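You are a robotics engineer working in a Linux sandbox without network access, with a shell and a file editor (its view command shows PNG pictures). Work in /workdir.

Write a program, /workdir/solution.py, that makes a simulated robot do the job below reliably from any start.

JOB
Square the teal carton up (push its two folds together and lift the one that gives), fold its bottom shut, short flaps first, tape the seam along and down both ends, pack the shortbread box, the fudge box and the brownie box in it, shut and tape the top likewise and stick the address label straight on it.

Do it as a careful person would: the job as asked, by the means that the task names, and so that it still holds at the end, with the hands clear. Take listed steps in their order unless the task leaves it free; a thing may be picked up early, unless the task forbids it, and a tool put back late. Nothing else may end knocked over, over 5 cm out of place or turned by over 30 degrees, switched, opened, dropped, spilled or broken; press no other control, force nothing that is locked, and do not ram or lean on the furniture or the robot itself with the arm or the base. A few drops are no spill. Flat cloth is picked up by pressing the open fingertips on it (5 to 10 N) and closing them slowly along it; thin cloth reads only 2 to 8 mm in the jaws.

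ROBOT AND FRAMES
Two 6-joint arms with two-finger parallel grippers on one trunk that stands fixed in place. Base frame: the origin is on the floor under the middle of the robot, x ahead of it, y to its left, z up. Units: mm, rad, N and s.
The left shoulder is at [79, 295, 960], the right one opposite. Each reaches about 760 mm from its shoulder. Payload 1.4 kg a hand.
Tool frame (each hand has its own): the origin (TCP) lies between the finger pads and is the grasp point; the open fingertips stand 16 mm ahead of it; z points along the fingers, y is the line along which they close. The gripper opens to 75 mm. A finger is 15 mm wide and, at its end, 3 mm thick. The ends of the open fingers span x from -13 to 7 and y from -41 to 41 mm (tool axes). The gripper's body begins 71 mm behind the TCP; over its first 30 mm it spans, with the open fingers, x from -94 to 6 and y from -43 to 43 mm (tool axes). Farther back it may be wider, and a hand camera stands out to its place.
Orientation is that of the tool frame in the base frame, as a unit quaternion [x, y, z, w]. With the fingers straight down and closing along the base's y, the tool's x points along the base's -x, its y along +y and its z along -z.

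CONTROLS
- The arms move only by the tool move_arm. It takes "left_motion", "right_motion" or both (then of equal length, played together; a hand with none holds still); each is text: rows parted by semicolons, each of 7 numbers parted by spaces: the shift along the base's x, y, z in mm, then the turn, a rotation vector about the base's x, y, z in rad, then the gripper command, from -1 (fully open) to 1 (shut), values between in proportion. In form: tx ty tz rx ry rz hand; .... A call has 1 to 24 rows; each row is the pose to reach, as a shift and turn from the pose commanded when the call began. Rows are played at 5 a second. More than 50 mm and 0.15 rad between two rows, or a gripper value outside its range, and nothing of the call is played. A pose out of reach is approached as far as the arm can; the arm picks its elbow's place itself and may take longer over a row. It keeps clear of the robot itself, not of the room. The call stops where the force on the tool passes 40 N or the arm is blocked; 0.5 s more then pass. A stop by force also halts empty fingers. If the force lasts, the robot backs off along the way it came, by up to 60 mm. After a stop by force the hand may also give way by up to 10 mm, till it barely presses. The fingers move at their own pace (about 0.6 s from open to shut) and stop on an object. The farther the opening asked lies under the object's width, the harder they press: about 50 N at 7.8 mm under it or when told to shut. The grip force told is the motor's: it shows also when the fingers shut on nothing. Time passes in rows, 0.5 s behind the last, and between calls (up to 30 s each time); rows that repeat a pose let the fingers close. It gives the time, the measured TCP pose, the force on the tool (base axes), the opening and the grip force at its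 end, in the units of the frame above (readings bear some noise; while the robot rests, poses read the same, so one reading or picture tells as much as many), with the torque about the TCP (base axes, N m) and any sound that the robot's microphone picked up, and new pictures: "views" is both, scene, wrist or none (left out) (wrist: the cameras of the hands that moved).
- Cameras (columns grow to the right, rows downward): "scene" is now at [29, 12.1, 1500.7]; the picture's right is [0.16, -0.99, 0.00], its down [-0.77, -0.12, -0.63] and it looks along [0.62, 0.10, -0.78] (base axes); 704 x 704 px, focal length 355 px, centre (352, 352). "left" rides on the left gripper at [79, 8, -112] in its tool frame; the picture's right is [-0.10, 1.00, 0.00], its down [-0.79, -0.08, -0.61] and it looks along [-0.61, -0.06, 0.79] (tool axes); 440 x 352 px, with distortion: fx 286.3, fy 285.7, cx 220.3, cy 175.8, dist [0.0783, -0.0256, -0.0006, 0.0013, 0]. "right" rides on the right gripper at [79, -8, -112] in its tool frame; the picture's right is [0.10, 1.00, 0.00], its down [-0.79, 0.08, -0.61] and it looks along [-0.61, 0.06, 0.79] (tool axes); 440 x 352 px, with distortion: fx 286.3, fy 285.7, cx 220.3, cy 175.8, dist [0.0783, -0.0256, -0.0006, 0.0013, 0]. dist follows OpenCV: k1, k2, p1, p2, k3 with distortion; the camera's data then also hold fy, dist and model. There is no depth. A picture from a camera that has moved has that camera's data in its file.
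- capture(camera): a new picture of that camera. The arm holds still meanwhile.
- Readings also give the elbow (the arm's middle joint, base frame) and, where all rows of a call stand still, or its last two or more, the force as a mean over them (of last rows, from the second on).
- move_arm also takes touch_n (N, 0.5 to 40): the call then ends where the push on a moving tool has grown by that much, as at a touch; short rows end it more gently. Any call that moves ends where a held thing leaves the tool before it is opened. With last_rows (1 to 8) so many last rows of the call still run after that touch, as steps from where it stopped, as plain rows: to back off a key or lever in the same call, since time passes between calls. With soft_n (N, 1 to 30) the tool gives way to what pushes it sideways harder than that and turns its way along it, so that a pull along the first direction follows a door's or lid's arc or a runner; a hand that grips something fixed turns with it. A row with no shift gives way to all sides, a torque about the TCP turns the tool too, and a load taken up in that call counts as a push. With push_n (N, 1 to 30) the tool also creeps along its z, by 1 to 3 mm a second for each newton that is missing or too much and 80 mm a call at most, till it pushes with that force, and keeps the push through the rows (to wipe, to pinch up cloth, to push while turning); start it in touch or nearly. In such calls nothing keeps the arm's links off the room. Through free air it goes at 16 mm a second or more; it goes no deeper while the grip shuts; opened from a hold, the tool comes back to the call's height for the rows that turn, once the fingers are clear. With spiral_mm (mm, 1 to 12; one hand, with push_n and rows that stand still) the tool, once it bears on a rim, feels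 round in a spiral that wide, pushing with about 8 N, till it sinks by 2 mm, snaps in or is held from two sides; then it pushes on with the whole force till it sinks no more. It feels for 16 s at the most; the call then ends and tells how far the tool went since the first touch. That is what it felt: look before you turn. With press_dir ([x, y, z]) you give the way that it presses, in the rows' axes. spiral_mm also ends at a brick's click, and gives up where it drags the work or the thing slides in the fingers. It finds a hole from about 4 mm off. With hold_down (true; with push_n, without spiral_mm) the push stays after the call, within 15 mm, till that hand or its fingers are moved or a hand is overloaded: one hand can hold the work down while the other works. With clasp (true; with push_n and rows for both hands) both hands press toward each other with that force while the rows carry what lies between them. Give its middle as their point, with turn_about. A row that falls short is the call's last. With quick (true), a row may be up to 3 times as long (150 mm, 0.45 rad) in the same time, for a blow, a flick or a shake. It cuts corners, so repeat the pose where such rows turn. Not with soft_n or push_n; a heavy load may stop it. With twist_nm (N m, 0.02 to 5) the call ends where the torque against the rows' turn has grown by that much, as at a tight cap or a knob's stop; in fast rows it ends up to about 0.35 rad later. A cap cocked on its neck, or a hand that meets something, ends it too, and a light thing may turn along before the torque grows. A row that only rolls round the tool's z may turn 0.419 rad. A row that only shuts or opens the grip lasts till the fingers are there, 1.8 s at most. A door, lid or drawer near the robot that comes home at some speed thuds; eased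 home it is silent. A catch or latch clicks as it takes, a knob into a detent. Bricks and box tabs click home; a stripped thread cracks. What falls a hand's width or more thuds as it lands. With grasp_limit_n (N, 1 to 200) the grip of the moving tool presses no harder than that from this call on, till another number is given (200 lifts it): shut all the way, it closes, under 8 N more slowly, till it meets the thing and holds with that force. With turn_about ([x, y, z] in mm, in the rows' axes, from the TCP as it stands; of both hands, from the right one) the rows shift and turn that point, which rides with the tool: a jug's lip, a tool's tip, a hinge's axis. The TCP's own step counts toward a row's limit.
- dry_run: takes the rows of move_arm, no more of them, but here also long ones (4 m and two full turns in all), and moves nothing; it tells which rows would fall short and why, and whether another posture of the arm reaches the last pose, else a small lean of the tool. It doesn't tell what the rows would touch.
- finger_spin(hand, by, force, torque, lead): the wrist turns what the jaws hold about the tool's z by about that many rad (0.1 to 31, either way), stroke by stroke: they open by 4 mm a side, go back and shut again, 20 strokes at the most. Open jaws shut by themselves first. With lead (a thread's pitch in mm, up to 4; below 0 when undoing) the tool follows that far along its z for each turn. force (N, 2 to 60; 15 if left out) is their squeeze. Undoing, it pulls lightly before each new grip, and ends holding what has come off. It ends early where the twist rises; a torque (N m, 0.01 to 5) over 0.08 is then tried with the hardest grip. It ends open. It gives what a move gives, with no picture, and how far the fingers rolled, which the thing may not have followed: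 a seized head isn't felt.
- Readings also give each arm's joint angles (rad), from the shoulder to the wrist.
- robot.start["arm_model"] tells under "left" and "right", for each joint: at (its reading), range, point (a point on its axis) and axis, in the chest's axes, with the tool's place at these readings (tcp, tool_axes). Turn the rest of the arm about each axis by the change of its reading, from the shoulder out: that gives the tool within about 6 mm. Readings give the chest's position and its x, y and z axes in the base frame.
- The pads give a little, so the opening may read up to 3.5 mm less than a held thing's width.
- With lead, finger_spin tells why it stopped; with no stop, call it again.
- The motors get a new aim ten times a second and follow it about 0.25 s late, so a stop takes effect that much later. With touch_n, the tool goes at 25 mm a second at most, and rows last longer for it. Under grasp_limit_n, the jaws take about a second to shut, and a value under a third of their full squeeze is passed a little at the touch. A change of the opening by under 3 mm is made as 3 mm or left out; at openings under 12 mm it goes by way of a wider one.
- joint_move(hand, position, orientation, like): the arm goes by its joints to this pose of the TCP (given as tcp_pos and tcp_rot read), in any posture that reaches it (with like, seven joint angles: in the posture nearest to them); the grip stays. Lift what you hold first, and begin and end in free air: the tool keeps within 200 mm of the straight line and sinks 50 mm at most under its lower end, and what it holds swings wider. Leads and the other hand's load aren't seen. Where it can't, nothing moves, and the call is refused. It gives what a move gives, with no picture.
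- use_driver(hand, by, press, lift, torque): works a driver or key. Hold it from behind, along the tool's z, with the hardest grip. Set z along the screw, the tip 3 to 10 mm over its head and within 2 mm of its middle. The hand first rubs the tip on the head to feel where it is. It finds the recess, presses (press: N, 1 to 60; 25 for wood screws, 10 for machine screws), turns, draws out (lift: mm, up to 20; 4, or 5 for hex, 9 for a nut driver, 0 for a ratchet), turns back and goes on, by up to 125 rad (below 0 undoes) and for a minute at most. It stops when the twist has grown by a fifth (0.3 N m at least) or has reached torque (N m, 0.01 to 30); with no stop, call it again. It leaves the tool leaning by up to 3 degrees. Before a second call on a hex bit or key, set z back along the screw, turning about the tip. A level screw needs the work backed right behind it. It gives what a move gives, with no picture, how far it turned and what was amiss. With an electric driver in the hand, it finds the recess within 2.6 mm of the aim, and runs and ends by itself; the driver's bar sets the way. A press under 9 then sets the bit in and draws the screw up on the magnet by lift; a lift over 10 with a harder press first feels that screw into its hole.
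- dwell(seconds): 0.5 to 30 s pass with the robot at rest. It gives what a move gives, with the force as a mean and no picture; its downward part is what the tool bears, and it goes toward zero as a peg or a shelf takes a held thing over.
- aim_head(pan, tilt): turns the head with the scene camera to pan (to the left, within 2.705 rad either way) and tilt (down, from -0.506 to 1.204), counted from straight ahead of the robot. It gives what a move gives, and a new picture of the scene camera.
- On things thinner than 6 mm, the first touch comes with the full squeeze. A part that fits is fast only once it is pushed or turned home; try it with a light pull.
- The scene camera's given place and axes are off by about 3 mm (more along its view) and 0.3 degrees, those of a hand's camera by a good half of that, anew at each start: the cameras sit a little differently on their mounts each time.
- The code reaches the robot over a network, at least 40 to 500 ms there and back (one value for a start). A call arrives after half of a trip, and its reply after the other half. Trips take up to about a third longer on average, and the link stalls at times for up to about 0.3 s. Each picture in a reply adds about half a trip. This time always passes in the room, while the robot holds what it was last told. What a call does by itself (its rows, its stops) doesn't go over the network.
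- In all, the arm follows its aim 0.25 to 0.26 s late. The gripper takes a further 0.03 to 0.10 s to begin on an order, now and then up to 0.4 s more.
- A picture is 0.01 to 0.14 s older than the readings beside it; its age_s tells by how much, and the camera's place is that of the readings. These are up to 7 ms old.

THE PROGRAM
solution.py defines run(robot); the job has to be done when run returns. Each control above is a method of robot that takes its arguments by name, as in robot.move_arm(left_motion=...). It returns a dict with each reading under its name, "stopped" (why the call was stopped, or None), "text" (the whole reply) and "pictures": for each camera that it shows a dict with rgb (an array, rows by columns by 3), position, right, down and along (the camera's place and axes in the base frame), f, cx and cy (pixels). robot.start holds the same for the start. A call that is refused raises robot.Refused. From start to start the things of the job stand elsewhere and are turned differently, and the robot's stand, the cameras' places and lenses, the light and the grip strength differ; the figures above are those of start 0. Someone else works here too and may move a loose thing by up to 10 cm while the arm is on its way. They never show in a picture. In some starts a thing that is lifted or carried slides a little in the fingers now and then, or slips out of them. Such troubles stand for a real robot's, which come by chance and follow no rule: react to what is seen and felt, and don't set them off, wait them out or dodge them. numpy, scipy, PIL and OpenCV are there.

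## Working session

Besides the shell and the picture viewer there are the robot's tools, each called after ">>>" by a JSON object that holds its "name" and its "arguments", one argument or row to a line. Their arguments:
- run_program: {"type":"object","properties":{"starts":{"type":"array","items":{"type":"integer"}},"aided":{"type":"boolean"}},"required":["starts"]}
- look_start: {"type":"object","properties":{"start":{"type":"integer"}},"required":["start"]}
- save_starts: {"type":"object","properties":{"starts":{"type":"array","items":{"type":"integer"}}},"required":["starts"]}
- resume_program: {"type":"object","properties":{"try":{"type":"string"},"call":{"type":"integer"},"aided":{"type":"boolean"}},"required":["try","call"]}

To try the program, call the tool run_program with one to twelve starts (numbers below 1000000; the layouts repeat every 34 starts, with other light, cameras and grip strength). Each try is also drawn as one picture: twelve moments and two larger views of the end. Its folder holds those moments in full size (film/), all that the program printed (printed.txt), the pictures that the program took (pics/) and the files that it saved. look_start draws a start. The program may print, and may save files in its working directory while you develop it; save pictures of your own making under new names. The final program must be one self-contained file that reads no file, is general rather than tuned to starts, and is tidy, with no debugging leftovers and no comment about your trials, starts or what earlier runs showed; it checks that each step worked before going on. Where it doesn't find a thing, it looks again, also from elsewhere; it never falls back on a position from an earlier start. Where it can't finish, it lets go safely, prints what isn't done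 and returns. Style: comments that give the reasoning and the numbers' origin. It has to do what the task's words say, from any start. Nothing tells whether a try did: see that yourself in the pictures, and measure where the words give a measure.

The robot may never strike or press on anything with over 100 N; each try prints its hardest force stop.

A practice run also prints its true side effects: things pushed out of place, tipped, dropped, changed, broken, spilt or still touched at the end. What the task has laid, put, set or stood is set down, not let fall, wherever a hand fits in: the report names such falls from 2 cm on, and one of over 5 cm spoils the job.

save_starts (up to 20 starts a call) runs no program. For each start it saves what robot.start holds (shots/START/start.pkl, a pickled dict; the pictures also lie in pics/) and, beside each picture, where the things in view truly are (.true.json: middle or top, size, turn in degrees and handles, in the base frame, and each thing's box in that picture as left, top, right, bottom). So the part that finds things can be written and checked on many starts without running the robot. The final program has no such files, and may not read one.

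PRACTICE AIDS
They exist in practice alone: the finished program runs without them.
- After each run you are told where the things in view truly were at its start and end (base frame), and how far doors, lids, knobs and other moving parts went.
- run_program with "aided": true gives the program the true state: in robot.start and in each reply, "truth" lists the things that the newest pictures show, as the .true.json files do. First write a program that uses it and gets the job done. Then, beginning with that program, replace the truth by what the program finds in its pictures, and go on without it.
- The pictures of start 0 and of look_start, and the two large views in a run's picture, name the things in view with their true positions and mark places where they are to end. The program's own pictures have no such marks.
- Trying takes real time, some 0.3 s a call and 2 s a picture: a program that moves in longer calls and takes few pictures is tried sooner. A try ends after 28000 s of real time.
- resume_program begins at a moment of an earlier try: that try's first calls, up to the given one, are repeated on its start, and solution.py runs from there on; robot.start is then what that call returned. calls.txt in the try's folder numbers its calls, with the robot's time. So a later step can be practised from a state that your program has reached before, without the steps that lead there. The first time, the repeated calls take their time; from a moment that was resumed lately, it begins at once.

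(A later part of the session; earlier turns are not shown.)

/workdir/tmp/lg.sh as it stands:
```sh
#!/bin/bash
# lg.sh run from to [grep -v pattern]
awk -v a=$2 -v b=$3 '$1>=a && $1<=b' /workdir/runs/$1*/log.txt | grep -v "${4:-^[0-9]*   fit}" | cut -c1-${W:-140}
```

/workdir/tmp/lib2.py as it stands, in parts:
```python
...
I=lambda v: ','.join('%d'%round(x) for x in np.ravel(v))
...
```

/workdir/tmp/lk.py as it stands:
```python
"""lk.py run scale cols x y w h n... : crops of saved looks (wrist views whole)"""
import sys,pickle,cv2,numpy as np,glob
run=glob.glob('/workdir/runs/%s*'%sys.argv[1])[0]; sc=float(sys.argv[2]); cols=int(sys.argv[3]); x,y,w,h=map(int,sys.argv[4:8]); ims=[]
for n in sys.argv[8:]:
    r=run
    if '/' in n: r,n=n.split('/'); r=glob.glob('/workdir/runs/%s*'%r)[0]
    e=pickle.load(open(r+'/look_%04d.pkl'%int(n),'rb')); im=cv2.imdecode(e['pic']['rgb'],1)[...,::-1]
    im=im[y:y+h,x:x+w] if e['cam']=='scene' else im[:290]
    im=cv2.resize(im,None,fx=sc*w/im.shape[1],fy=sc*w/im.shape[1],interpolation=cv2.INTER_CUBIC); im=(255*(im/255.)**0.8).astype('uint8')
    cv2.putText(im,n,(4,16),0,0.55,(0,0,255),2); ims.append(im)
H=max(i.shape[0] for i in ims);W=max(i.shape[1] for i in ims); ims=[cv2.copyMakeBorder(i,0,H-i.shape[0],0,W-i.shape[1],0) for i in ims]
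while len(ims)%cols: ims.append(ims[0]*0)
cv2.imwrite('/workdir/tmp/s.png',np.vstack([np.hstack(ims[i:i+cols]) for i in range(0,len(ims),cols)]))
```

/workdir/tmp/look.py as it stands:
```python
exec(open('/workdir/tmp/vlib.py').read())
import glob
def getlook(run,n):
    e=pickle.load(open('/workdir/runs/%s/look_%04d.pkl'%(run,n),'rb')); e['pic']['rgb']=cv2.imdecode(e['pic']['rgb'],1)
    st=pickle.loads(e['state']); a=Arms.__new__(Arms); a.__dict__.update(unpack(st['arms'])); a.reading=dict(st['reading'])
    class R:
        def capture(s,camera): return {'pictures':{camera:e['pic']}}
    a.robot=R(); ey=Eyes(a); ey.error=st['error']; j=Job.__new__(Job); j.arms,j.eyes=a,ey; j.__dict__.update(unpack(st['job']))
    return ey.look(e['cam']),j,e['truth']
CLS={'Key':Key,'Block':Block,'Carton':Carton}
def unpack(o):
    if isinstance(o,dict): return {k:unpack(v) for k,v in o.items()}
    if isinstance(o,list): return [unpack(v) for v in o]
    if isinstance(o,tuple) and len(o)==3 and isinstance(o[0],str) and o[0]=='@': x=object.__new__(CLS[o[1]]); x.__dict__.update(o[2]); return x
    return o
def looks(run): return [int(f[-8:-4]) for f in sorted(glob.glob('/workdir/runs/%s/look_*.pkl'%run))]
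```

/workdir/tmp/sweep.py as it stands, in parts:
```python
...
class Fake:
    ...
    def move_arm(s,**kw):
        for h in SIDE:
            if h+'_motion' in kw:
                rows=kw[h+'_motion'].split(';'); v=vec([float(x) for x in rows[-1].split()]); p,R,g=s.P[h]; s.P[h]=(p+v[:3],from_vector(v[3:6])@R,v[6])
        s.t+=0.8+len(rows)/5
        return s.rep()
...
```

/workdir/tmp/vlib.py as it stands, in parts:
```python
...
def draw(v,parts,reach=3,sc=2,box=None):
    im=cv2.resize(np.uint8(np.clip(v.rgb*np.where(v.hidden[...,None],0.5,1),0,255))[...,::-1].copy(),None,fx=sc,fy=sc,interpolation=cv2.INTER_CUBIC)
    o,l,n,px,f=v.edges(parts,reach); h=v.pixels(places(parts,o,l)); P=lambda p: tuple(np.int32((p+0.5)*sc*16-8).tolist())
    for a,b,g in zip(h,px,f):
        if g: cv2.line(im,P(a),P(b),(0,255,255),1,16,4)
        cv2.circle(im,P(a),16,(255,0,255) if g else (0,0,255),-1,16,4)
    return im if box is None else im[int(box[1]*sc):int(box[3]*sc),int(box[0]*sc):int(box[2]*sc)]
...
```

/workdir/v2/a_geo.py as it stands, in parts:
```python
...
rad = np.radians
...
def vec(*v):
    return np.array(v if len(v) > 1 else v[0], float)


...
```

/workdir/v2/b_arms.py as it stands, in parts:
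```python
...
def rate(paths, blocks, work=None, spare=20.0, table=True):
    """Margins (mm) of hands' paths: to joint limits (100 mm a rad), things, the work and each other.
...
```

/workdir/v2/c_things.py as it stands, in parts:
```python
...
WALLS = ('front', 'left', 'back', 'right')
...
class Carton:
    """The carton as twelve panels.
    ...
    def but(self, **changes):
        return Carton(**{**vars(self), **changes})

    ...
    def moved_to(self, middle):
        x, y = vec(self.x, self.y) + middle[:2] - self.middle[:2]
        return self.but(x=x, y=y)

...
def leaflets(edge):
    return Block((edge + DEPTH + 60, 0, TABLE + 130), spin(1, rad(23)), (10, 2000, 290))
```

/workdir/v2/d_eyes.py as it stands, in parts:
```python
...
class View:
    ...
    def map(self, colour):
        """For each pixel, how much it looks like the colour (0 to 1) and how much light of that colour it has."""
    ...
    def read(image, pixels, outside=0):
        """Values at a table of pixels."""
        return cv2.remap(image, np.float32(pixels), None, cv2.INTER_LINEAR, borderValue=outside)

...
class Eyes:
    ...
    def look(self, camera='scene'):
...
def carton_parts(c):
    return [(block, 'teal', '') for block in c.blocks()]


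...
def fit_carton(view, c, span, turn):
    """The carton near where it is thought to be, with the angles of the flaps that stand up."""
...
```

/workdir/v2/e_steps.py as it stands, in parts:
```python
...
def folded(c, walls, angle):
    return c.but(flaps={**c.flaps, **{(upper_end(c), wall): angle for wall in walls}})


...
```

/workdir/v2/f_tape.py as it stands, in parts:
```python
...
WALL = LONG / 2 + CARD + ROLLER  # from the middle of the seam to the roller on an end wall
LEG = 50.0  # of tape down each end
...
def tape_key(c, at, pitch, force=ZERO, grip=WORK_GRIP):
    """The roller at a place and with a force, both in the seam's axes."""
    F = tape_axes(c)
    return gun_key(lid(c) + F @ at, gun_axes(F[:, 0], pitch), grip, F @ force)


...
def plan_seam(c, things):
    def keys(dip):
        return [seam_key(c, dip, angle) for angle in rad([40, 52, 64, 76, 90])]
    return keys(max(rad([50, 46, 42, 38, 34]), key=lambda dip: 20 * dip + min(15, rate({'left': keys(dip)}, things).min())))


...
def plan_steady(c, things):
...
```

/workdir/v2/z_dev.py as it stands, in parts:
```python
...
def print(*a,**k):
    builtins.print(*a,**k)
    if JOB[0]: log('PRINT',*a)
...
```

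View /workdir/tmp/s.png

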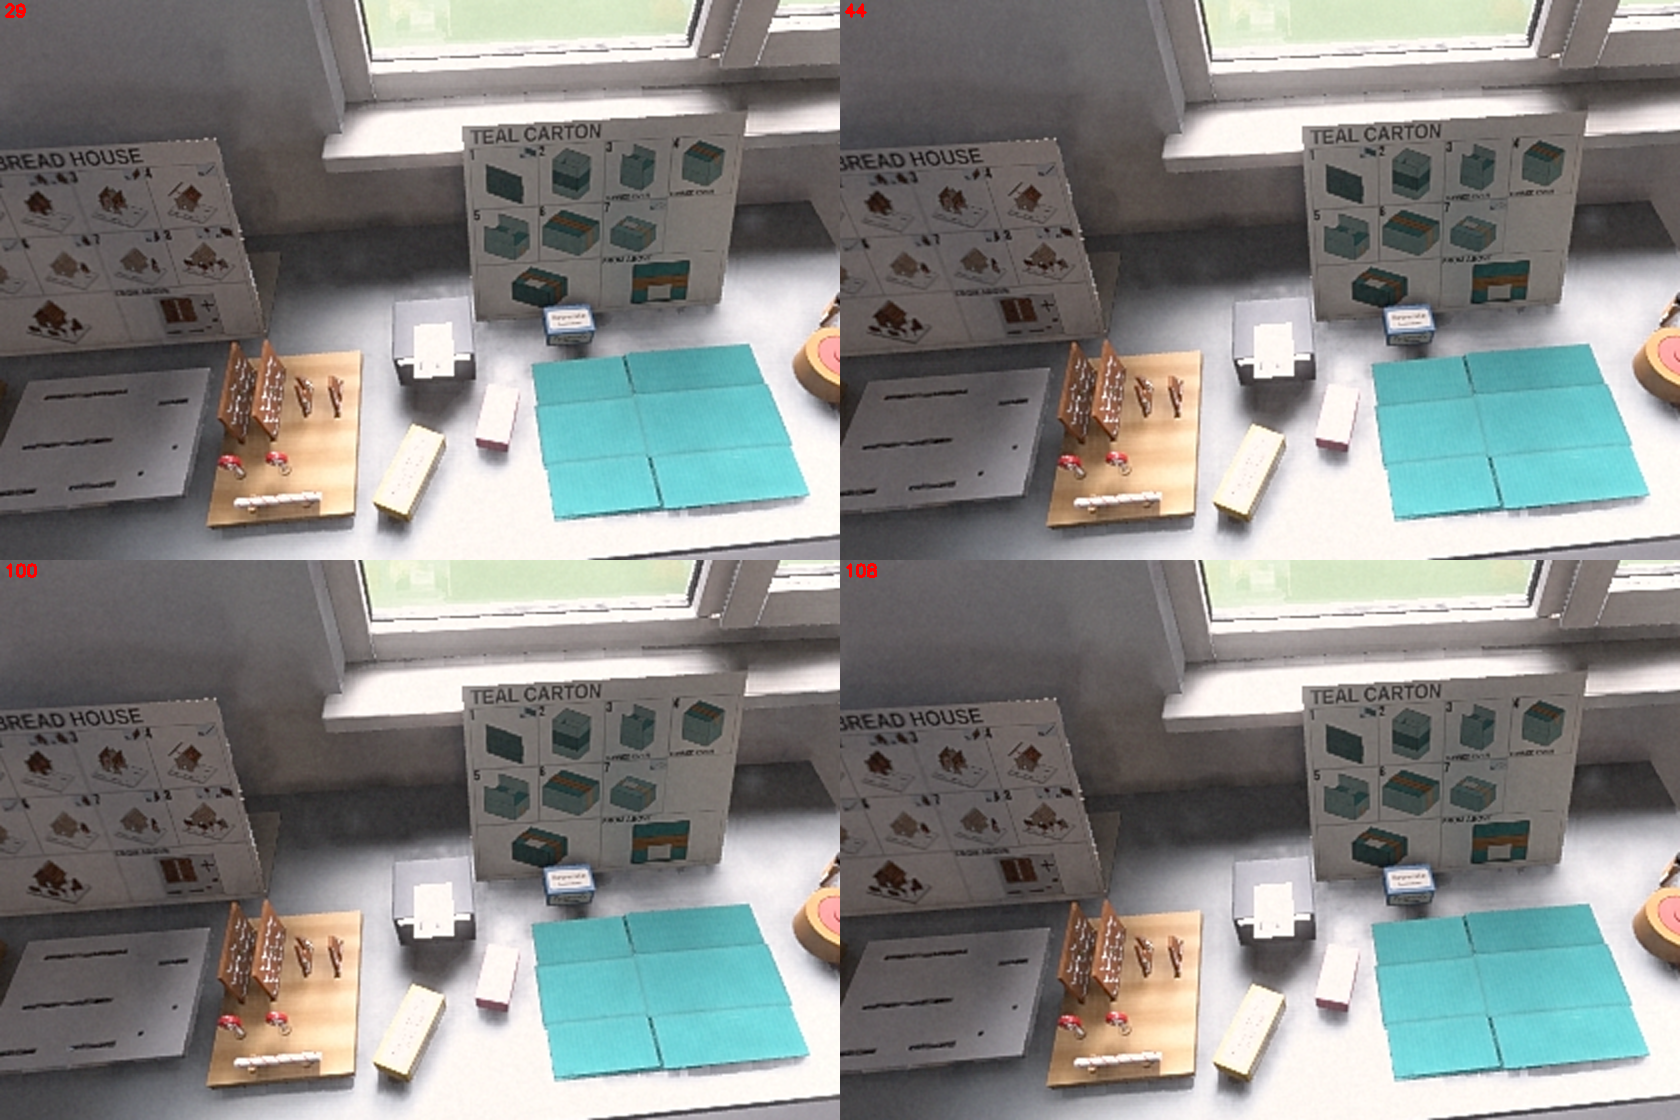

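```bash
cd /workdir; ls v2 v2_old; grep -n -i "nearer\|def draw\|def slide" -r v2/*.py v2_old/*.py tmp/*.py | head -20; sed -n 92,97p runs/079_start8/calls.txt | cut -c1-420; python3 tmp/lk.py 079_start8 1 3 0 0 440 352 93 100 102
```

```text
v2:
a_geo.py
b_arms.py
c1.py
c_things.py
d_eyes.py
e_steps.py
f_tape.py
g_pack.py
h_job.py
r1.py
r2.py
r3.py
r4.py
r5.py
r6.py
r7.py
r8.py
r9.py
x_dev.py
y1.py
y2.py
z_dev.py

v2_old:
a_geo.py
b_arms.py
c1.py
c_things.py
d_eyes.py
e_steps.py
f_tape.py
g_pack.py
r1.py
r2.py
r3.py
r4.py
r5.py
r6.py
r7.py
r8.py
r9.py
x_dev.py
y1.py
y2.py
v2/f_tape.py:42:    """The wrist can't roll to the working grip until the gun's nose points well to the left; a far gun comes nearer too."""
v2/h_job.py:161:    def slide(self, hand, keys, force):
v2/h_job.py:181:    def slide_flat(self, to):
v2/h_job.py:189:    def draw_nearer(self, name):
v2/h_job.py:217:            return self.draw_nearer(name)
v2/z_dev.py:74:for nm in 'slide_flat draw_nearer relay pry_flap swing lay_down stand_upright stand centre bend fold_short pivot_gun take_gun put_gun shut_long run_tape pack_box take_label smooth_label let_go'.split():
tmp/sweep.py:52:    def draw_nearer(s,name): Job.draw_nearer(s,name); s.places[name]=s.places[name]-(38,0,0)
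tmp/vlib.py:7:def draw(v,parts,reach=3,sc=2,box=None):
tmp/vlib.py:46:def drawres(v,parts,reach=3,sc=1.2,mag=6):
92 262.8 s move_arm
93 263.3 s capture
94 266.2 s move_arm
95 268.2 s move_arm
96 270.9 s move_arm
97 275.8 s move_arm
```

View /workdir/tmp/s.png

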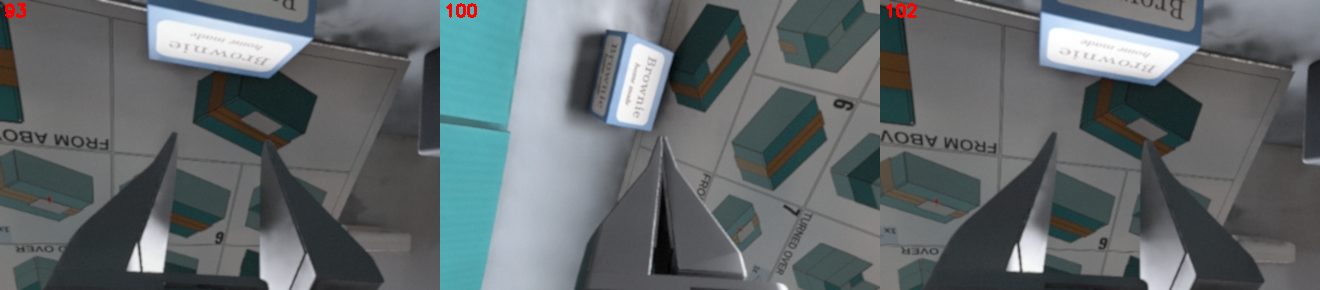

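```bash
cd /workdir; grep -l "brownie" runs/*/solution.py | tail -70 | xargs grep -l -i "rake\|claw\|def pull\|def draw_\|def scrape" | tr '\n' ' '; echo; grep -n "44" v2/r*.py v2/y*.py v2/c1.py | cut -c1-220 | head
```

```text
runs/076_start11/solution.py runs/076_start13/solution.py runs/076_start24/solution.py runs/076_start8/solution.py runs/077_start11/solution.py runs/077_start13/solution.py runs/077_start24/solution.py runs/077_start8/solution.py runs/078_start24/solution.py runs/079_start11/solution.py runs/079_start13/solution.py runs/079_start24/solution.py runs/079_start8/solution.py 
v2/r9.py:10:    for back,up in ((61,52),(62,44),(68,35),(73,24),(77,12),(78,5)):
```

```bash
cd /workdir; ls runs | tr '\n' ' ' | sed 's/_start/_/g' | cut -c1-1500; echo; for r in runs/0[5-7]*_start{1,5,8,12,15,23,30}; do [ -f $r/printed.txt ] && echo "$r: $(head -c 200 $r/printed.txt | tr '\n' '|')"; done 2>/dev/null | cut -c1-230
```

```text
002_1 004_19 005_19 006_6 007_6 008_6 009_14 009_24 009_9 010_24 011_24 012_24 013_24 014_24 015_24 016_24 017_24 018_24 019_24 020_24 021_24 022_24 023_24 024_24 025_24 026_24 027_24 028_24 029_24 030_24 031_24 032_24 033_24 034_24 035_24 036_24 037_24 038_24 039_24 040_24 041_24 042_24 043_24 044_24 045_24 046_24 047_24 048_24 049_24 050_24 051_24 052_24 053_24 054_24 055_24 056_24 057_24 058_24 059_24 060_24 061_24 062_24 063_24 064_24 065_24 066_24 067_24 068_24 069_24 070_24 071_24 072_24 073_24 074_14 074_24 074_39 074_45 074_65 074_9 075_24 075_39 075_48 075_65 076_11 076_13 076_24 076_8 077_11 077_13 077_24 077_8 078_24 079_11 079_13 079_24 079_8 

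runs/076_start8: trying again: stopped in row 4 (left hand): the held thing left the tool; the commanded pose is now the measured one|trying again: stopped in row 15 (right hand): the force on the tool passed its limi
runs/077_start8: trying again: stopped in row 5 (right hand): the held thing left the tool; the commanded pose is now the measured one|TROUBLE Trouble('the fudge box was not found') [('make_room', 1884), ('locate', 17
runs/079_start8: trying again: stopped in row 6 (right hand): the force on the tool passed its limit at 60 N (the readings are from after the stop); the commanded pose is now the measured one|trying again: stopped in 
```

```bash
cd /workdir; for r in runs/074_start{39,65} runs/075_start{39,65}; do echo "== $r"; head -c 900 $r/printed.txt; done; grep -n "def run" -A45 runs/075_start39/solution.py | tail -60 | cut -c1-200
```

```text
== runs/074_start39
sho 32 fud 31 add 36 TROUBLE no clear way for the arm [1156, 1187, 512]
== runs/074_start65
sho 34 fud 29 add 36 bro 31 == runs/075_start39
sho 32 fud 31 add 36 bro 27 == runs/075_start65
sho 34 fud 29 add 36 bro 31 1447:def run(robot):
1448-    arms,ctx=begin(robot,0)
1449-    try: main(arms,ctx)
1450-    except Trouble as e:
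1451-        import traceback; print('TROUBLE',e,[f.lineno for f in traceback.extract_tb(e.__traceback__)])
1452-    bye(arms)
1453-DOWNWARD=axes(-Z,y=Y)
1454-def rest_key(h,w=75):
1455-    return Key(*forward(h,vec(1.15*SIDE[h],-0.1,1.7,1.1,0,0)),w)
1456-def look_key(hand,at,turn,dip,distance,roll):
1457-    d=heading(azimuth(at-shoulder(hand))+turn,dip)
1458-    R=axes(d,x=-Z)@spin(2,roll)@spin(1,rad(37.7))
1459-    return Key(at-distance*d-R@vec(79,8*SIDE[hand],-128),R,75)
1460-def views(hand,at,things,n,near=290,far=390):
1461-    rng=np.random.default_rng(0)
1462-    keys=[look_key(hand,at,*v) for v in rng.uniform([-1.2,0.65,near,-1.9],[1.2,1.4,far,1.9],(300,4))]
1463-    q,_,room=solve(hand,keys); ok=[i for i in np.flatnonzero(room>0.2) if rate({hand:[keys[i]]},things,spare=0).min()>20]
1464-    got=[ok[int(np.argmin(norm(q[ok]-q[ok].mean(0))))]]
1465-    while len(got)<n: got.append(ok[int(np.argmax(cdist(q[ok],q[got]).min(1)))])
1466-    return [keys[i] for i in got],len(ok)
1467-def plan_look(hand,at,things):
1468-    key=lambda v: look_key(hand,at,*v)
1469-    v,m=best(lambda v: np.r_[rate({hand:[key(v)]},things,spare=0)-10,v[1]*35,90-v[2]/4],[0,0.95,230,0],[-1,0.6,200,-1.5],[1,1.4,330,1.5],60)
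1470-    return key(v),m.min()
1471-def main(arms,ctx):
1472-    robot=arms.robot; D=[]
1473-    def shot(cam,tag,r=None):
1474-        r=arms.note(r or robot.capture(camera=cam)); p=dict(r['pictures'][cam]); p['rgb']=cv2.imencode('.png',np.asarray(p['rgb']))[1]
1475-        D.append(dict(tag=tag,cam=cam,pic=p,q={h:arms.read_joints(h) for h in HANDS},w={h:arms.opening(h) for h in HANDS},truth=r.get('truth'),f={k:v for k,v in r.items() if k.startswith(('left_'
1476-        pickle.dump(D,open('data.pkl','wb')); return truth(r)
1477-    travel(arms,[Block((600,0,790),np.eye(3),(700,1600,100))],**{h:rest_key(h) for h in HANDS})
1478-    T=shot('scene','first',robot.aim_head(pan=-0.1,tilt=1.0)); eyes=Eyes(arms); c=find_flat(eyes.look())[0]; B=true_things(T); things=list(B.values())+c.blocks(); at=c.at(75,0,5)
1479-    for h in HANDS:
1480-        for k in views(h,at,things,9)[0]: travel(arms,things,**{h:k}); shot(h,'cal')
1481-        for n in list(BOXES)+['red tape gun','address label']:
1482-            if n not in T: continue
1483-            p=vec(T[n]['centre'])
1484-            if (p[1]>-30)!=(h=='left'): continue
1485-            k,m=plan_look(h,p,things); print(n[:3],'%d'%m,end=' ')
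1486-            try: travel(arms,things,**{h:k}); shot(h,n)
1487-            except Trouble as e: print(e)
1488-        travel(arms,things,**{h:rest_key(h)})
1489-    shot('scene','last')
```

```bash
cd /workdir; W=130 tmp/lg.sh 079_start24 250 400 XXX | head -30; W=150 tmp/lg.sh 079_start11 236 400 XXX | tail -22 ; ls runs/079_start24/look_02[5-9]*
```

```text
250 PUT_GUN
256   carton 30 0.83 464,-125 y-53 t1 s90 f90,90,90,90 true 469,-118 y-53 t1 s90 f90,90,90,90
256 ===== 5 turn the carton over 686.4
256 LAY_DOWN
256    plan_lay_down 51,34,125,30,93,33,41,109,18,88,144,32
258   carton 12 0.85 461,-121 y-52 t1 s90 f90,90,90,90 true 468,-117 y-53 t1 s89 f90,90,90,90
265   carton 30 0.63 472,-133 y-52 t2 s90 f90,90,90,90 true 481,-129 y-52 t2 s90 f90,90,90,90
265   carton 30 0.44 461,-149 y-53 t3 s90 f13,1,1,13 true 420,-175 y-53 t3 s90 f13,1,1,13
265   carton 30 0.13 479,-131 y-60 t0 s90 f90,90,90,90 true 481,-129 y-60 t0 s90 f90,90,90,90
265   carton 30 0.21 466,-152 y-72 t1 s90 f90,90,90,90 true 554,-105 y-72 t1 s90 f90,90,90,90
265   carton 140 0.63 473,-133 y-52 t2 s90 f90,90,90,90 true 481,-129 y-52 t2 s90 f90,90,90,90
265   carton 140 0.71 439,-164 y-52 t3 s90 f-6,-1,1,13 true 420,-176 y-52 t3 s90 f-6,-1,1,13
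265   carton 140 0.45 416,-180 y-53 t0 s90 f90,90,90,90 true 481,-129 y-53 t0 s90 f90,90,90,90
265   carton 140 0.56 445,-162 y-51 t1 s90 f90,90,90,90 true 421,-177 y-51 t1 s90 f90,90,90,90
265 ===== 6 pack the boxes 714.4
265 CENTRE
268   carton 12 0.86 439,-165 y-53 t3 s90 f-6,-1,1,13 true 466,-140 y-47 t3 s89 f1,1,1,0
269   hold flap 0.0
269 PRINT trying again: the flap is not in the jaws
269 LET_GO
273   carton 30 0.71 446,-164 y-50 t3 s90 f-7,-1,2,14 true 428,-176 y-50 t3 s90 f-7,-1,2,14
273 CENTRE
275   carton 12 0.78 446,-164 y-50 t3 s90 f-7,-1,2,14 true 472,-137 y-44 t3 s89 f2,1,1,0
276   hold flap 0.0
276 PRINT trying again: the flap is not in the jaws
276 LET_GO
279   carton 30 0.71 454,-166 y-47 t3 s90 f-7,-1,3,15 true 437,-179 y-47 t3 s90 f-7,-1,3,15
279 CENTRE
281   carton 12 0.75 454,-166 y-47 t3 s90 f-7,-2,4,15 true 479,-139 y-42 t3 s89 f2,0,1,0
282   hold flap 0.0
238   roll 0,12,118 0,1,8  rip, rip
239   roll 40,12,132 43,-2,10  rip
240   roll 75,12,146 75,-1,11  rip, rip
241   roll 101,12,146 102,0,10  rip
242 PRINT TROUBLE Trouble('right hand out of reach, approached as far as the arm can: row 1 (row 1: the arm would meet the other arm; short by 7.0 mm 
242 PRINT 1:75 2:102 3:143 4:202
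runs/079_start24/look_0256.pkl
runs/079_start24/look_0258.pkl
runs/079_start24/look_0265.pkl
runs/079_start24/look_0268.pkl
runs/079_start24/look_0273.pkl
runs/079_start24/look_0275.pkl
runs/079_start24/look_0279.pkl
runs/079_start24/look_0281.pkl
runs/079_start24/look_0285.pkl
runs/079_start24/look_0287.pkl
```

```bash
cd /workdir; cat tmp/vlib.py | head -60; cat > tmp/t1.py <<'E'
exec(open('/workdir/tmp/look.py').read())
v,j,T=getlook('079_start24',265)
a,s=fit_carton(v,j.c,30,.2); b,s2=fit_carton(v,j.c.but(turns=3).moved_to(j.c.middle),140,.7)
print(s,s2)
cv2.imwrite('tmp/s.png',np.hstack([draw(v,carton_parts(c),3,4,(250,220,180,170)) for c in (a,b)]))
E
OMP_NUM_THREADS=1 python3 tmp/t1.py
```

```text
exec(open('/workdir/tmp/lib2.py').read()); exec(open('/workdir/v2/x_dev.py').read())
def load(d):
    D=pickle.load(open(d+'/data.pkl','rb'))
    for e in D: e['pic']['rgb']=cv2.imdecode(e['pic']['rgb'],1); e['T']={t['name']:t for t in e['truth'] or []}
    return D
def given(p): return vec(p['position']),axes(vec(p['along']),x=vec(p['right']))
def draw(v,parts,reach=3,sc=2,box=None):
    im=cv2.resize(np.uint8(np.clip(v.rgb*np.where(v.hidden[...,None],0.5,1),0,255))[...,::-1].copy(),None,fx=sc,fy=sc,interpolation=cv2.INTER_CUBIC)
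    o,l,n,px,f=v.edges(parts,reach); h=v.pixels(places(parts,o,l)); P=lambda p: tuple(np.int32((p+0.5)*sc*16-8).tolist())
    for a,b,g in zip(h,px,f):
        if g: cv2.line(im,P(a),P(b),(0,255,255),1,16,4)
        cv2.circle(im,P(a),16,(255,0,255) if g else (0,0,255),-1,16,4)
    return im if box is None else im[int(box[1]*sc):int(box[3]*sc),int(box[0]*sc):int(box[2]*sc)]
def sheet(ims,cols,out='/workdir/tmp/s.png'):
    H=max(i.shape[0] for i in ims);W=max(i.shape[1] for i in ims); ims=[cv2.copyMakeBorder(i,0,H-i.shape[0],0,W-i.shape[1],0) for i in ims]
    while len(ims)%cols: ims.append(ims[0]*0)
    cv2.imwrite(out,np.vstack([np.hstack(ims[i:i+cols]) for i in range(0,len(ims),cols)]))
class Replay:
    "arms stand-in for a saved picture"
    def __init__(s): s.zero={h:np.zeros(6) for h in HANDS}; s.robot=s
    def capture(s,camera): return {'pictures':{camera:s.e['pic']}}
    def note(s,r): return r
    def read_joints(s,h): return s.e['q'][h]
    def joints(s,h): return s.e['q'][h]+s.zero[h]
    def opening(s,h): return s.e['w'][h]
def see(eyes,e): eyes.arms.e=e; return eyes.look(e['cam'])
def calib(d,verbose=True):
    D=load(d); eyes=Eyes(Replay()); E=[e for e in D if e['tag'] in('first','cal')]; V=[see(eyes,e) for e in E]; c0=true_flat(D); t=time.time()
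    c,sh=eyes.calibrate(V,find_flat(V[0])[0])
    if verbose: print(d[-7:],'%.1fs'%(time.time()-t),vec(c.x-c0.x,c.y-c0.y,np.degrees(c.yaw-c0.yaw)),I(sh*100),*[e[:3].round(1) for e in eyes.error.values()],'\n   ',*[np.degrees(eyes.arms.zero[h]) for h in HANDS])
    return D,eyes,V,c

def true_flat(D):
    P={}
    for e in D:
        for n,t in e['T'].items():
            w=n.split()
            if not n.startswith('teal carton') or 'centre' not in t: continue
            if n.endswith('flap'): P[(TOP if w[3]=='top' else BOTTOM),w[2]]=t['centre']
            elif n.endswith('wall'): P[w[2]]=t['centre']
            elif n=='teal carton': P['front']=t['centre']
    def res(v):
        B=Carton(*v).panels(); return np.ravel([B[k].middle[:2]-p[:2] for k,p in P.items()])
    r=least_squares(res,[400,-100,-1.5]); assert r.fun.std()<1,r.fun
    return Carton(*r.x)
def drawres(v,parts,reach=3,sc=1.2,mag=6):
    im=cv2.resize(np.uint8(np.clip(v.rgb,0,255))[:280,:,::-1].copy(),None,fx=sc,fy=sc,interpolation=cv2.INTER_CUBIC)
    o,l,n,px,f=v.edges(parts,reach); h=v.pixels(places(parts,o,l)); P=lambda p: tuple(np.int32((p+0.5)*sc*16-8).tolist())
    for a,b,g in zip(h,px,f):
        if g: cv2.line(im,P(a),P(a+(b-a)*mag),(0,0,255),1,16,4)
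        else: cv2.circle(im,P(a),16,(255,0,0),-1,16,4)
    return im
def find_flat(view): return [flat_at(*find(view,'carton',table_edge(view))[0][0])]
def shot(n):
    s=pickle.load(open('/workdir/shots/%d/start.pkl'%n,'rb')); a=Arms.__new__(Arms); a.reading=s
    e=dict(tag='start',cam='scene',pic=s['pictures']['scene'],q={h:a.read_joints(h) for h in HANDS},w={h:75 for h in HANDS},T=LAY[n%34]); return e
def true_xy(T,name):
    if name in BOXES and name in T: return vec(*T[name]['centre'][:2],rad(T[name]['yaw'])),np.pi
    if name=='label' and 'address label' in T: t=T['address label']; return vec(*t['centre'][:2],rad(t['yaw']+90)),2*np.pi
    if name=='tape gun' and 'red tape gun' in T: t=T['red tape gun']; G=spin(2,rad(t['yaw'])); return vec(*(vec(t['centre'])+G@(GUN_CENTRE-vec(-141,46,0)))[:2],rad(t['yaw'])),2*np.pi
0.6301369863013698 0.7142857142857143Traceback (most recent call last):
  File "/workdir/tmp/t1.py", line 5, in <module>
    cv2.imwrite('tmp/s.png',np.hstack([draw(v,carton_parts(c),3,4,(250,220,180,170)) for c in (a,b)]))
    ~~~~~~~~~~~^^^^^^^^^^^^^^^^^^^^^^^^^^^^^^^^^^^^^^^^^^^^^^^^^^^^^^^^^^^^^^^^^^^^^^^^^^^^^^^^^^^^^^^
cv2.error: OpenCV(4.12.0) /io/opencv/modules/imgcodecs/src/loadsave.cpp:1146: error: (-215:Assertion failed) !_img.empty() in function 'imwrite'
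```

```bash
cd /workdir; sed -i 's/(250,220,180,170)/(250,220,430,390)/' tmp/t1.py; OMP_NUM_THREADS=1 python3 tmp/t1.py
```

```text
0.6301369863013698 0.7142857142857143
```

View /workdir/tmp/s.png

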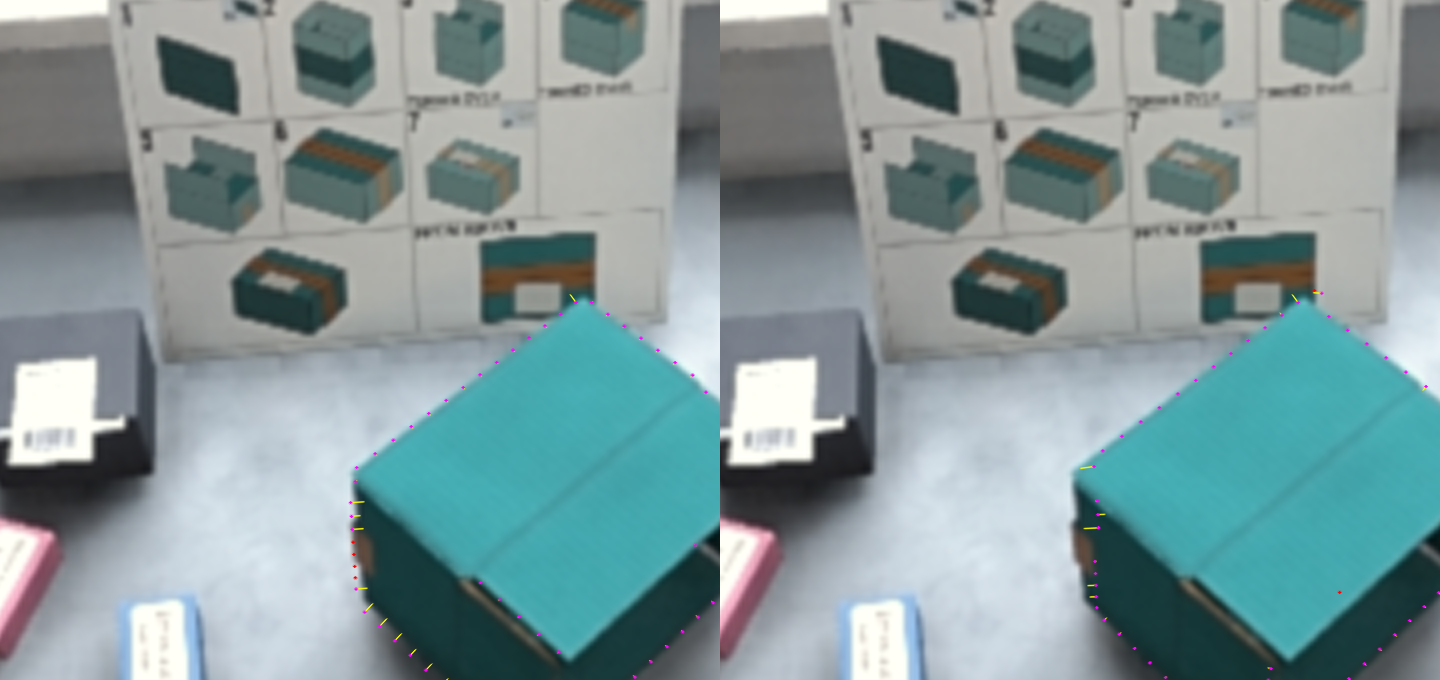

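```bash
cd /workdir; W=150 tmp/lg.sh 079_start11 202 240 XXX | tail -42; grep -h plan_steady runs/07[6-9]*/log.txt; cat runs/079_start11/printed.txt | head -3; sed -n 120,195p v2/a_geo.py
```

```text
202   carton 30 0.92 457,-89 y-57 t1 s90 f44,90,42,90 true 463,-90 y-58 t1 s90 f44,90,42,90
202 ===== 4 tape the bottom 583.2
202 TAKE_GUN
202 PIVOT_GUN
202    plan_pivot 71,75,83,125,40
204   fit right 20 402,-378,2 0.96 0.62
204 again right tape gun 402,-378,2 true 400,-380,769,1
204    plan_pivot 71,75,83,125,40
206   hold tape gun 21.8
212   fit right 20 368,-384,50 0.95 1.00
212 again right tape gun 368,-384,50 true 371,-388,769,50
214   hold tape gun 21.8
215   hold tape gun 21.8
218 grip (array([-2.17,  1.07, -0.04]), array([0.87]))
218 SHUT_LONG
222   carton 20 0.98 456,-88 y-58 t1 s90 f90,90,90,90 true 460,-88 y-58 t1 s90 f90,90,90,90
222 RUN_TAPE
223   roll -135,-50,85 -138,-3,-46
224   roll -126,-50,85 -127,0,-49
225   roll -120,-50,85 -116,0,-50  rip
226   roll -115,-25,85 -117,0,-27  rip
227   roll -115,-2,85 -106,-3,5  rip
228   roll -116,-2,85 -114,-1,3
229   roll -115,18,85 -112,4,17
230   roll -99,18,86 -102,-1,21
231   roll -99,12,86 -100,5,7
232   roll -99,12,86 -100,3,5
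233   roll -75,12,95 -79,1,8  rip
234   roll -45,12,105 -46,0,9  rip
235    plan_steady 56,95,168,23,44,62,21,208,110,116,12,13
238   roll 0,12,118 0,1,8  rip, rip
239   roll 40,12,132 43,-2,10  rip
240   roll 75,12,146 75,-1,11  rip, rip
273    plan_steady 58,106,165,26,36,67,39,208,110,116,39,25
235    plan_steady 56,95,168,23,44,62,21,208,110,116,12,13
226    plan_steady 54,104,161,28,39,68,27,208,110,116,39,26
TROUBLE Trouble('right hand out of reach, approached as far as the arm can: row 1 (row 1: the arm would meet the other arm; short by 7.0 mm and 0.017 rad)') [('tape', 2212), ('run_tape', 2188), ('go', 1506), ('move', 316), ('play', 344)]
1:75 2:102 3:143 4:202
    q = np.asarray(q)
    R = spin(2, q[..., 0])
    top = shoulder(hand) + 20 * R[..., 0]
    R1 = R @ spin(1, q[..., 1])
    elbow = top + UPPER * R1[..., 2]
    R2 = R1 @ spin(1, q[..., 2] - np.pi / 2)
    pitch = elbow + R2 @ vec(245, 0, 60)
    R3 = R2 @ spin(1, q[..., 3])
    wrist = pitch + 74 * R3[..., 0]
    T = R3 @ spin(2, q[..., 4]) @ spin(0, q[..., 5]) @ TOOL
    return (top, R1), (elbow, R2), (pitch, R3), (wrist + T @ TIP, T)


def forward(hand, q):
    return links(hand, q)[3]


def inverse(hand, p, R):
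    """Joint angles for poses, and how far (rad) each pose keeps from the nearest limit."""
    w = p - R @ TIP - shoulder(hand)
    yaw = np.arctan2(w[..., 1], w[..., 0])
    M = spin(2, -yaw) @ R
    wrist_yaw = np.arcsin(np.clip(M[..., 1, 2], -1, 1))
    pitch = np.arctan2(-M[..., 2, 2], M[..., 0, 2])
    out = np.hypot(w[..., 0], w[..., 1]) - 20 - 74 * np.cos(pitch)
    up = w[..., 2] + 74 * np.sin(pitch)
    d = np.maximum(np.hypot(out, up), 1)
    lift = np.arctan2(out, up) - np.arccos(np.clip((UPPER ** 2 + d * d - FORE ** 2) / (2 * UPPER * d), -1, 1))
    slope = np.arctan2(UPPER * np.cos(lift) - up, out - UPPER * np.sin(lift)) + np.arctan2(60, 245)
    M = spin(2, -wrist_yaw) @ spin(1, -pitch) @ M
    roll = np.arctan2(M[..., 2, 1], M[..., 1, 1])
    q = np.stack([yaw, lift, wrap(slope - lift) + np.pi / 2, wrap(pitch - slope), wrist_yaw, roll], -1)
    room = np.minimum(q - RANGE[:, 0], RANGE[:, 1] - q).min(-1)
    return q, np.minimum(room, (UPPER + FORE - 2 - d) / 60)


def jacobian(hand, q):
    """Fingertip motion (m, rad) for each radian of each joint."""
    (top, R1), (elbow, _), (pitch, R3), (tip, T) = links(hand, q)
    wrist = tip - T @ TIP
    axis = np.stack([Z + 0 * tip] + [R1[..., 1]] * 3 + [R3[..., 2], T[..., 2]], -2)
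    through = np.stack([shoulder(hand) + 0 * tip, top, elbow, pitch, wrist, wrist], -2)
    return np.concatenate([np.cross(axis, (tip[..., None, :] - through) / 1000), axis], -1)


def hand_shape():
    """Balls that cover the shut hand (tool axes, from the fingertips): x, y, z, radius, jaw."""
    balls = []
    # The finger is a wedge: upright on the camera's side, sloping on the other, thickening upward.
    for back, x0 in ((0, -8), (10, -15), (22, -25), (38, -40), (58, -62), (70, -92)):
        for x in np.linspace(x0, 6, 2 + int((6 - x0) / 25)):
            balls += [(x, s * (3 + back * 0.29), -back, 0, s) for s in (-1, 1)]
    balls += [(x, y, -86, 12, 0) for x in np.linspace(-87, -3, 6) for y in (-34, -12, 12, 34) if x in (-87, -3) or abs(y) > 30]
    balls += [(-44, 0, z, 32, 0) for z in (-120, -150, -182)]
    balls += [(x, 0, -132, 8, 0) for x in (0, 20, 40, 60)] + [(85, y, -134, 17, 0) for y in (-8, 8)]  # camera
    return vec(balls)


HAND_BALLS = hand_shape()
FORE_BALLS = vec([[245, 0, 60, 50], [185, 0, 60, 42], [125, 0, 55, 42], [65, 0, 40, 48], [0, 0, 10, 58]])
PITCH_BALLS = vec([[81, 0, 72, 33], [51, 0, 70, 32], [74, 0, 45, 32], [66, 0, 2, 33], [24, 0, 30, 33]])
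RADII = np.r_[HAND_BALLS[:, 3], FORE_BALLS[:, 3], PITCH_BALLS[:, 3]]
# How far each ball lies from the fingertips: the first centimetres are meant to touch the work.
BEHIND = np.r_[-HAND_BALLS[:, 2], np.full(10, 200.0)]


def arm_balls(hand, q, width):
    """Centres of the balls that cover hand, wrist and forearm, for rows of joint angles."""
    _, (elbow, R2), (pitch, R3), (tip, T) = links(hand, q)
    local = HAND_BALLS[:, :3] + np.multiply.outer(np.multiply.outer(width / 2, HAND_BALLS[:, 4]), Y)
    parts = (tip, T, local), (elbow, R2, FORE_BALLS[:, :3]), (pitch, R3, PITCH_BALLS[:, :3])
    return np.concatenate([p[:, None] + b @ R.transpose(0, 2, 1) for p, R, b in parts], 1)


def arm_gap(left, right):
    return min((cdist(a, b) - RADII - RADII[:, None]).min() for a, b in zip(left, right))
```

```bash
cd /workdir; cat tmp/lib2.py | head -30; cat > tmp/t2.py <<'E'
exec(open('/workdir/tmp/lib2.py').read())
import sys
path=[(-WALL-15,-LEG,85),(-WALL,-2,85),(-75,12,95),(0,12,118),(75,12,146),(WALL-15,20,146),(WALL+10,20,146),(WALL+5,-LEG,146),(WALL+5,-LEG,106),(WALL+40,-LEG,114),(WALL+40,60,110)]
for x,y in ((450,-80),(485,-80),(450,-130),(485,-130),(450,-200),(485,-200)):
  for yaw in map(int,sys.argv[1:]):
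    c=Carton(0,0,rad(yaw),1,np.pi/2).moved_to(vec(x,y)); c=folded(c,WALLS,np.pi/2)
    things=[leaflets(x-260 if x<460 else 240)]
    st,m=plan_steady(c,things)
    K=[tape_key(c,vec(a,0,b),rad(p),-4*Z) for a,b,p in path]
    R=[rate({'left':[st],'right':[k]},things) for k in K]
    print(x,y,yaw,'steady',I(m[[0,3,10,11]]),'| lim',I([r[4] for r in R]),'body',I([r[5] for r in R]),'gap',I([r[-1] for r in R][3:]),'seam',I(rate({'left':plan_seam(c,things)},things)[:1]))
E
(OMP_NUM_THREADS=1 python3 tmp/t2.py -45 -50 > tmp/o1 &  OMP_NUM_THREADS=1 python3 tmp/t2.py -55 -62 > tmp/o2; wait); sort -s -k1,2 tmp/o1 tmp/o2
```

```text
import pickle,numpy as np,glob,time
np.set_printoptions(precision=2,suppress=True,linewidth=170)
exec(''.join(open(f).read() for f in sorted(glob.glob('/workdir/v2/[a-h]_*.py'))))
LAY=pickle.load(open('/workdir/tmp/layouts.pkl','rb'))
I=lambda v: ','.join('%d'%round(x) for x in np.ravel(v))
def layout(n):
    T=LAY[n]; t=T.get('teal carton')
    if t: c=np.array(t['centre'][:2]); yaw=t['yaw']
    else:
        k=[k for k in T if k.startswith('teal carton') and 'axis' in T[k] and 'flap' in k and ('front' in k or 'back' in k or 'left' in k)]
        t=T[k[0]]; ax=np.array(t['axis'][:2]); ax=ax if ax[1]<0 else -ax; yaw=np.degrees(np.arctan2(ax[1],ax[0])); a=ax/np.linalg.norm(ax); U=np.array([-a[1],a[0]])
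        c=np.array(t['centre'][:2])-a*{'front':0,'back':150,'left':-30}[k[0].split()[2]]-U*(1 if 'top' in k[0] else -1)*(85 if 'left' in k[0] else 89)
    C=Carton(*c,rad(yaw)); B={}
    for k in('shortbread box','fudge box','brownie box'): t=T[k]; B[k]=Block(t['centre'],spin(2,rad(t['yaw'])),t['size'])
    t=T['address label']; R=spin(2,rad(t['yaw'])); B['feeder']=Block(vec(*t['centre'][:2],777)+R@vec(0,38,0),R,(120,118,75))
    g=T.get('red tape gun',{'centre':list(C.at(373,29,0)[:2])+[769],'yaw':yaw+95}); R=spin(2,rad(g['yaw'])); c=vec(g['centre'])
    B['roll']=Block(c+R@vec(28,12,0),R,(110,110,58)); B['handle']=Block(c+R@vec(-94,-17,0),R,(120,22,32)); B['nose']=Block(c+R@vec(110,-30,0),R,(90,60,58))
    B['leaflet']=Block((max(C.x+314,B['brownie box'].middle[0]+110),C.y-25,873),np.eye(3),(60,400,266))
    return C,B
450 -130 -45 steady 66,33,60,39 | lim 58,60,79,78,59,66,71,54,60,61,103 body 108,110,115,97,42,18,-2,2,67,67,80 gap 65,67,58,51,73,55,74,58 seam 79
450 -130 -50 steady 55,30,47,37 | lim 66,68,89,80,68,77,71,66,65,69,109 body 109,112,115,100,35,15,2,4,79,59,71 gap 56,63,45,37,64,51,68,64 seam 79
450 -130 -55 steady 51,28,36,25 | lim 73,76,100,82,77,70,65,66,70,78,100 body 111,114,113,102,38,25,14,17,90,57,67 gap 66,50,33,20,55,38,55,59 seam 78
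450 -130 -62 steady 60,20,11,5 | lim 85,88,99,86,67,61,57,57,80,82,87 body 114,115,110,107,49,38,24,26,99,65,73 gap 100,23,9,-9,28,52,35,60 seam 75
450 -200 -45 steady 51,34,72,37 | lim 43,45,59,72,40,46,49,29,49,45,91 body 106,107,116,90,28,47,24,29,38,32,80 gap 44,76,70,67,99,48,78,75 seam 49
450 -200 -50 steady 47,32,58,35 | lim 50,52,68,72,47,54,59,40,51,51,95 body 107,109,115,89,50,48,31,34,44,48,87 gap 49,66,56,51,75,50,69,68 seam 51
450 -200 -55 steady 47,30,49,33 | lim 57,59,78,73,56,64,69,52,55,58,100 body 108,112,114,90,62,39,21,24,54,67,95 gap 68,67,50,39,58,46,71,78 seam 51
450 -200 -62 steady 64,21,27,14 | lim 67,69,92,75,69,67,62,63,62,69,99 body 112,115,111,93,58,42,32,34,72,79,91 gap 89,42,26,8,38,54,49,72 seam 46
450 -80 -45 steady 63,33,46,39 | lim 70,72,93,86,76,81,75,67,72,76,113 body 108,110,116,107,23,6,-7,-4,94,45,58 gap 42,58,45,35,69,50,61,49 seam 85
450 -80 -50 steady 47,29,38,33 | lim 78,81,104,89,81,74,68,69,78,86,103 body 110,112,115,109,31,15,4,6,90,47,57 gap 66,57,37,22,60,41,63,59 seam 85
450 -80 -55 steady 52,27,22,21 | lim 86,89,106,92,73,67,62,63,85,88,93 body 111,115,114,111,35,22,8,11,88,51,61 gap 65,38,21,5,49,32,42,46 seam 83
450 -80 -62 steady 47,29,-8,5 | lim 94,103,101,98,63,58,54,55,94,77,81 body 114,115,112,113,38,29,17,13,87,54,62 gap 67,9,-11,-30,20,16,12,31 seam 79
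485 -130 -45 steady 66,31,52,36 | lim 60,62,79,87,63,70,74,57,67,66,108 body 108,108,114,107,62,40,22,26,83,84,99 gap 73,65,52,44,63,54,69,62 seam 74
485 -130 -50 steady 52,29,45,31 | lim 67,69,89,88,73,81,81,65,72,75,114 body 108,109,115,109,60,42,30,32,92,82,93 gap 67,58,44,30,63,42,61,68 seam 74
485 -130 -55 steady 60,24,28,17 | lim 75,77,99,90,84,79,74,69,78,84,110 body 108,110,116,110,66,49,37,40,103,83,93 gap 70,40,26,11,44,45,44,61 seam 72
485 -130 -62 steady 51,29,-7,-4 | lim 86,90,110,95,76,69,65,66,87,91,96 body 110,113,115,112,68,54,43,43,114,86,93 gap 68,7,-10,-29,10,13,21,41 seam 68
485 -200 -45 steady 47,31,78,34 | lim 46,47,61,80,44,49,52,32,56,50,95 body 106,106,113,100,35,51,58,33,58,43,87 gap 67,86,77,73,98,52,87,96 seam 18
485 -200 -50 steady 53,30,57,31 | lim 52,54,70,80,52,58,62,44,59,56,100 body 105,106,115,100,58,66,47,51,64,60,94 gap 59,63,56,47,74,43,65,75 seam 19
485 -200 -55 steady 59,27,43,28 | lim 59,61,79,81,61,68,73,56,63,63,105 body 106,108,115,101,76,60,44,47,74,77,102 gap 66,53,44,30,56,41,56,73 seam 17
485 -200 -62 steady 62,20,16,5 | lim 70,72,94,83,75,77,71,67,70,75,109 body 108,111,115,104,84,69,58,61,87,100,110 gap 103,35,18,-3,25,54,49,76 seam 10
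485 -80 -45 steady 58,30,45,35 | lim 70,73,92,95,80,87,85,66,79,82,120 body 108,108,114,113,51,34,21,24,105,71,83 gap 54,59,42,32,63,48,63,57 seam 81
485 -80 -50 steady 55,26,36,24 | lim 78,81,102,97,90,83,77,71,85,91,112 body 108,109,115,114,54,38,28,26,112,73,83 gap 68,45,33,19,56,45,49,58 seam 80
485 -80 -55 steady 59,21,16,9 | lim 87,90,113,101,81,75,70,71,92,97,102 body 109,111,115,114,55,39,28,29,110,74,81 gap 91,28,14,-3,34,52,37,57 seam 78
485 -80 -62 steady 52,22,-17,-6 | lim 99,103,113,106,70,65,61,62,102,85,89 body 111,114,115,115,56,42,30,31,104,71,79 gap 74,-4,-19,-38,4,43,5,37 seam 73
```

```bash
cd /workdir; cat > solution.py <<'E'
import numpy as np
def run(robot):
    def mv(**k):
        r=robot.move_arm(**k); print([l for l in r['text'].splitlines() if 'reach' in l or 'stop' in l or 'command' in l], r['left_tcp_pos'], r['right_tcp_pos']); return r
    print(robot.start['left_tcp_pos'],robot.start['right_tcp_pos'])
    mv(right_motion='0 0 30 0 0 0 -1')
    mv(right_motion=';'.join('0 %d 0 0 0 0 -1'%(40*i) for i in range(1,9)), left_motion=';'.join('0 0 %d 0 0 0 -1'%(5*i) for i in range(1,9)))
    mv(right_motion='0 0 0 0 0 0 -1;0 0 0 0 0 0 -1',left_motion='0 0 0 0 0 0 -1;0 0 0 0 0 0 -1')
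    mv(right_motion='0 -40 0 0 0 0 -1;0 -80 0 0 0 0 -1')
E
```

```text
(no output)
```

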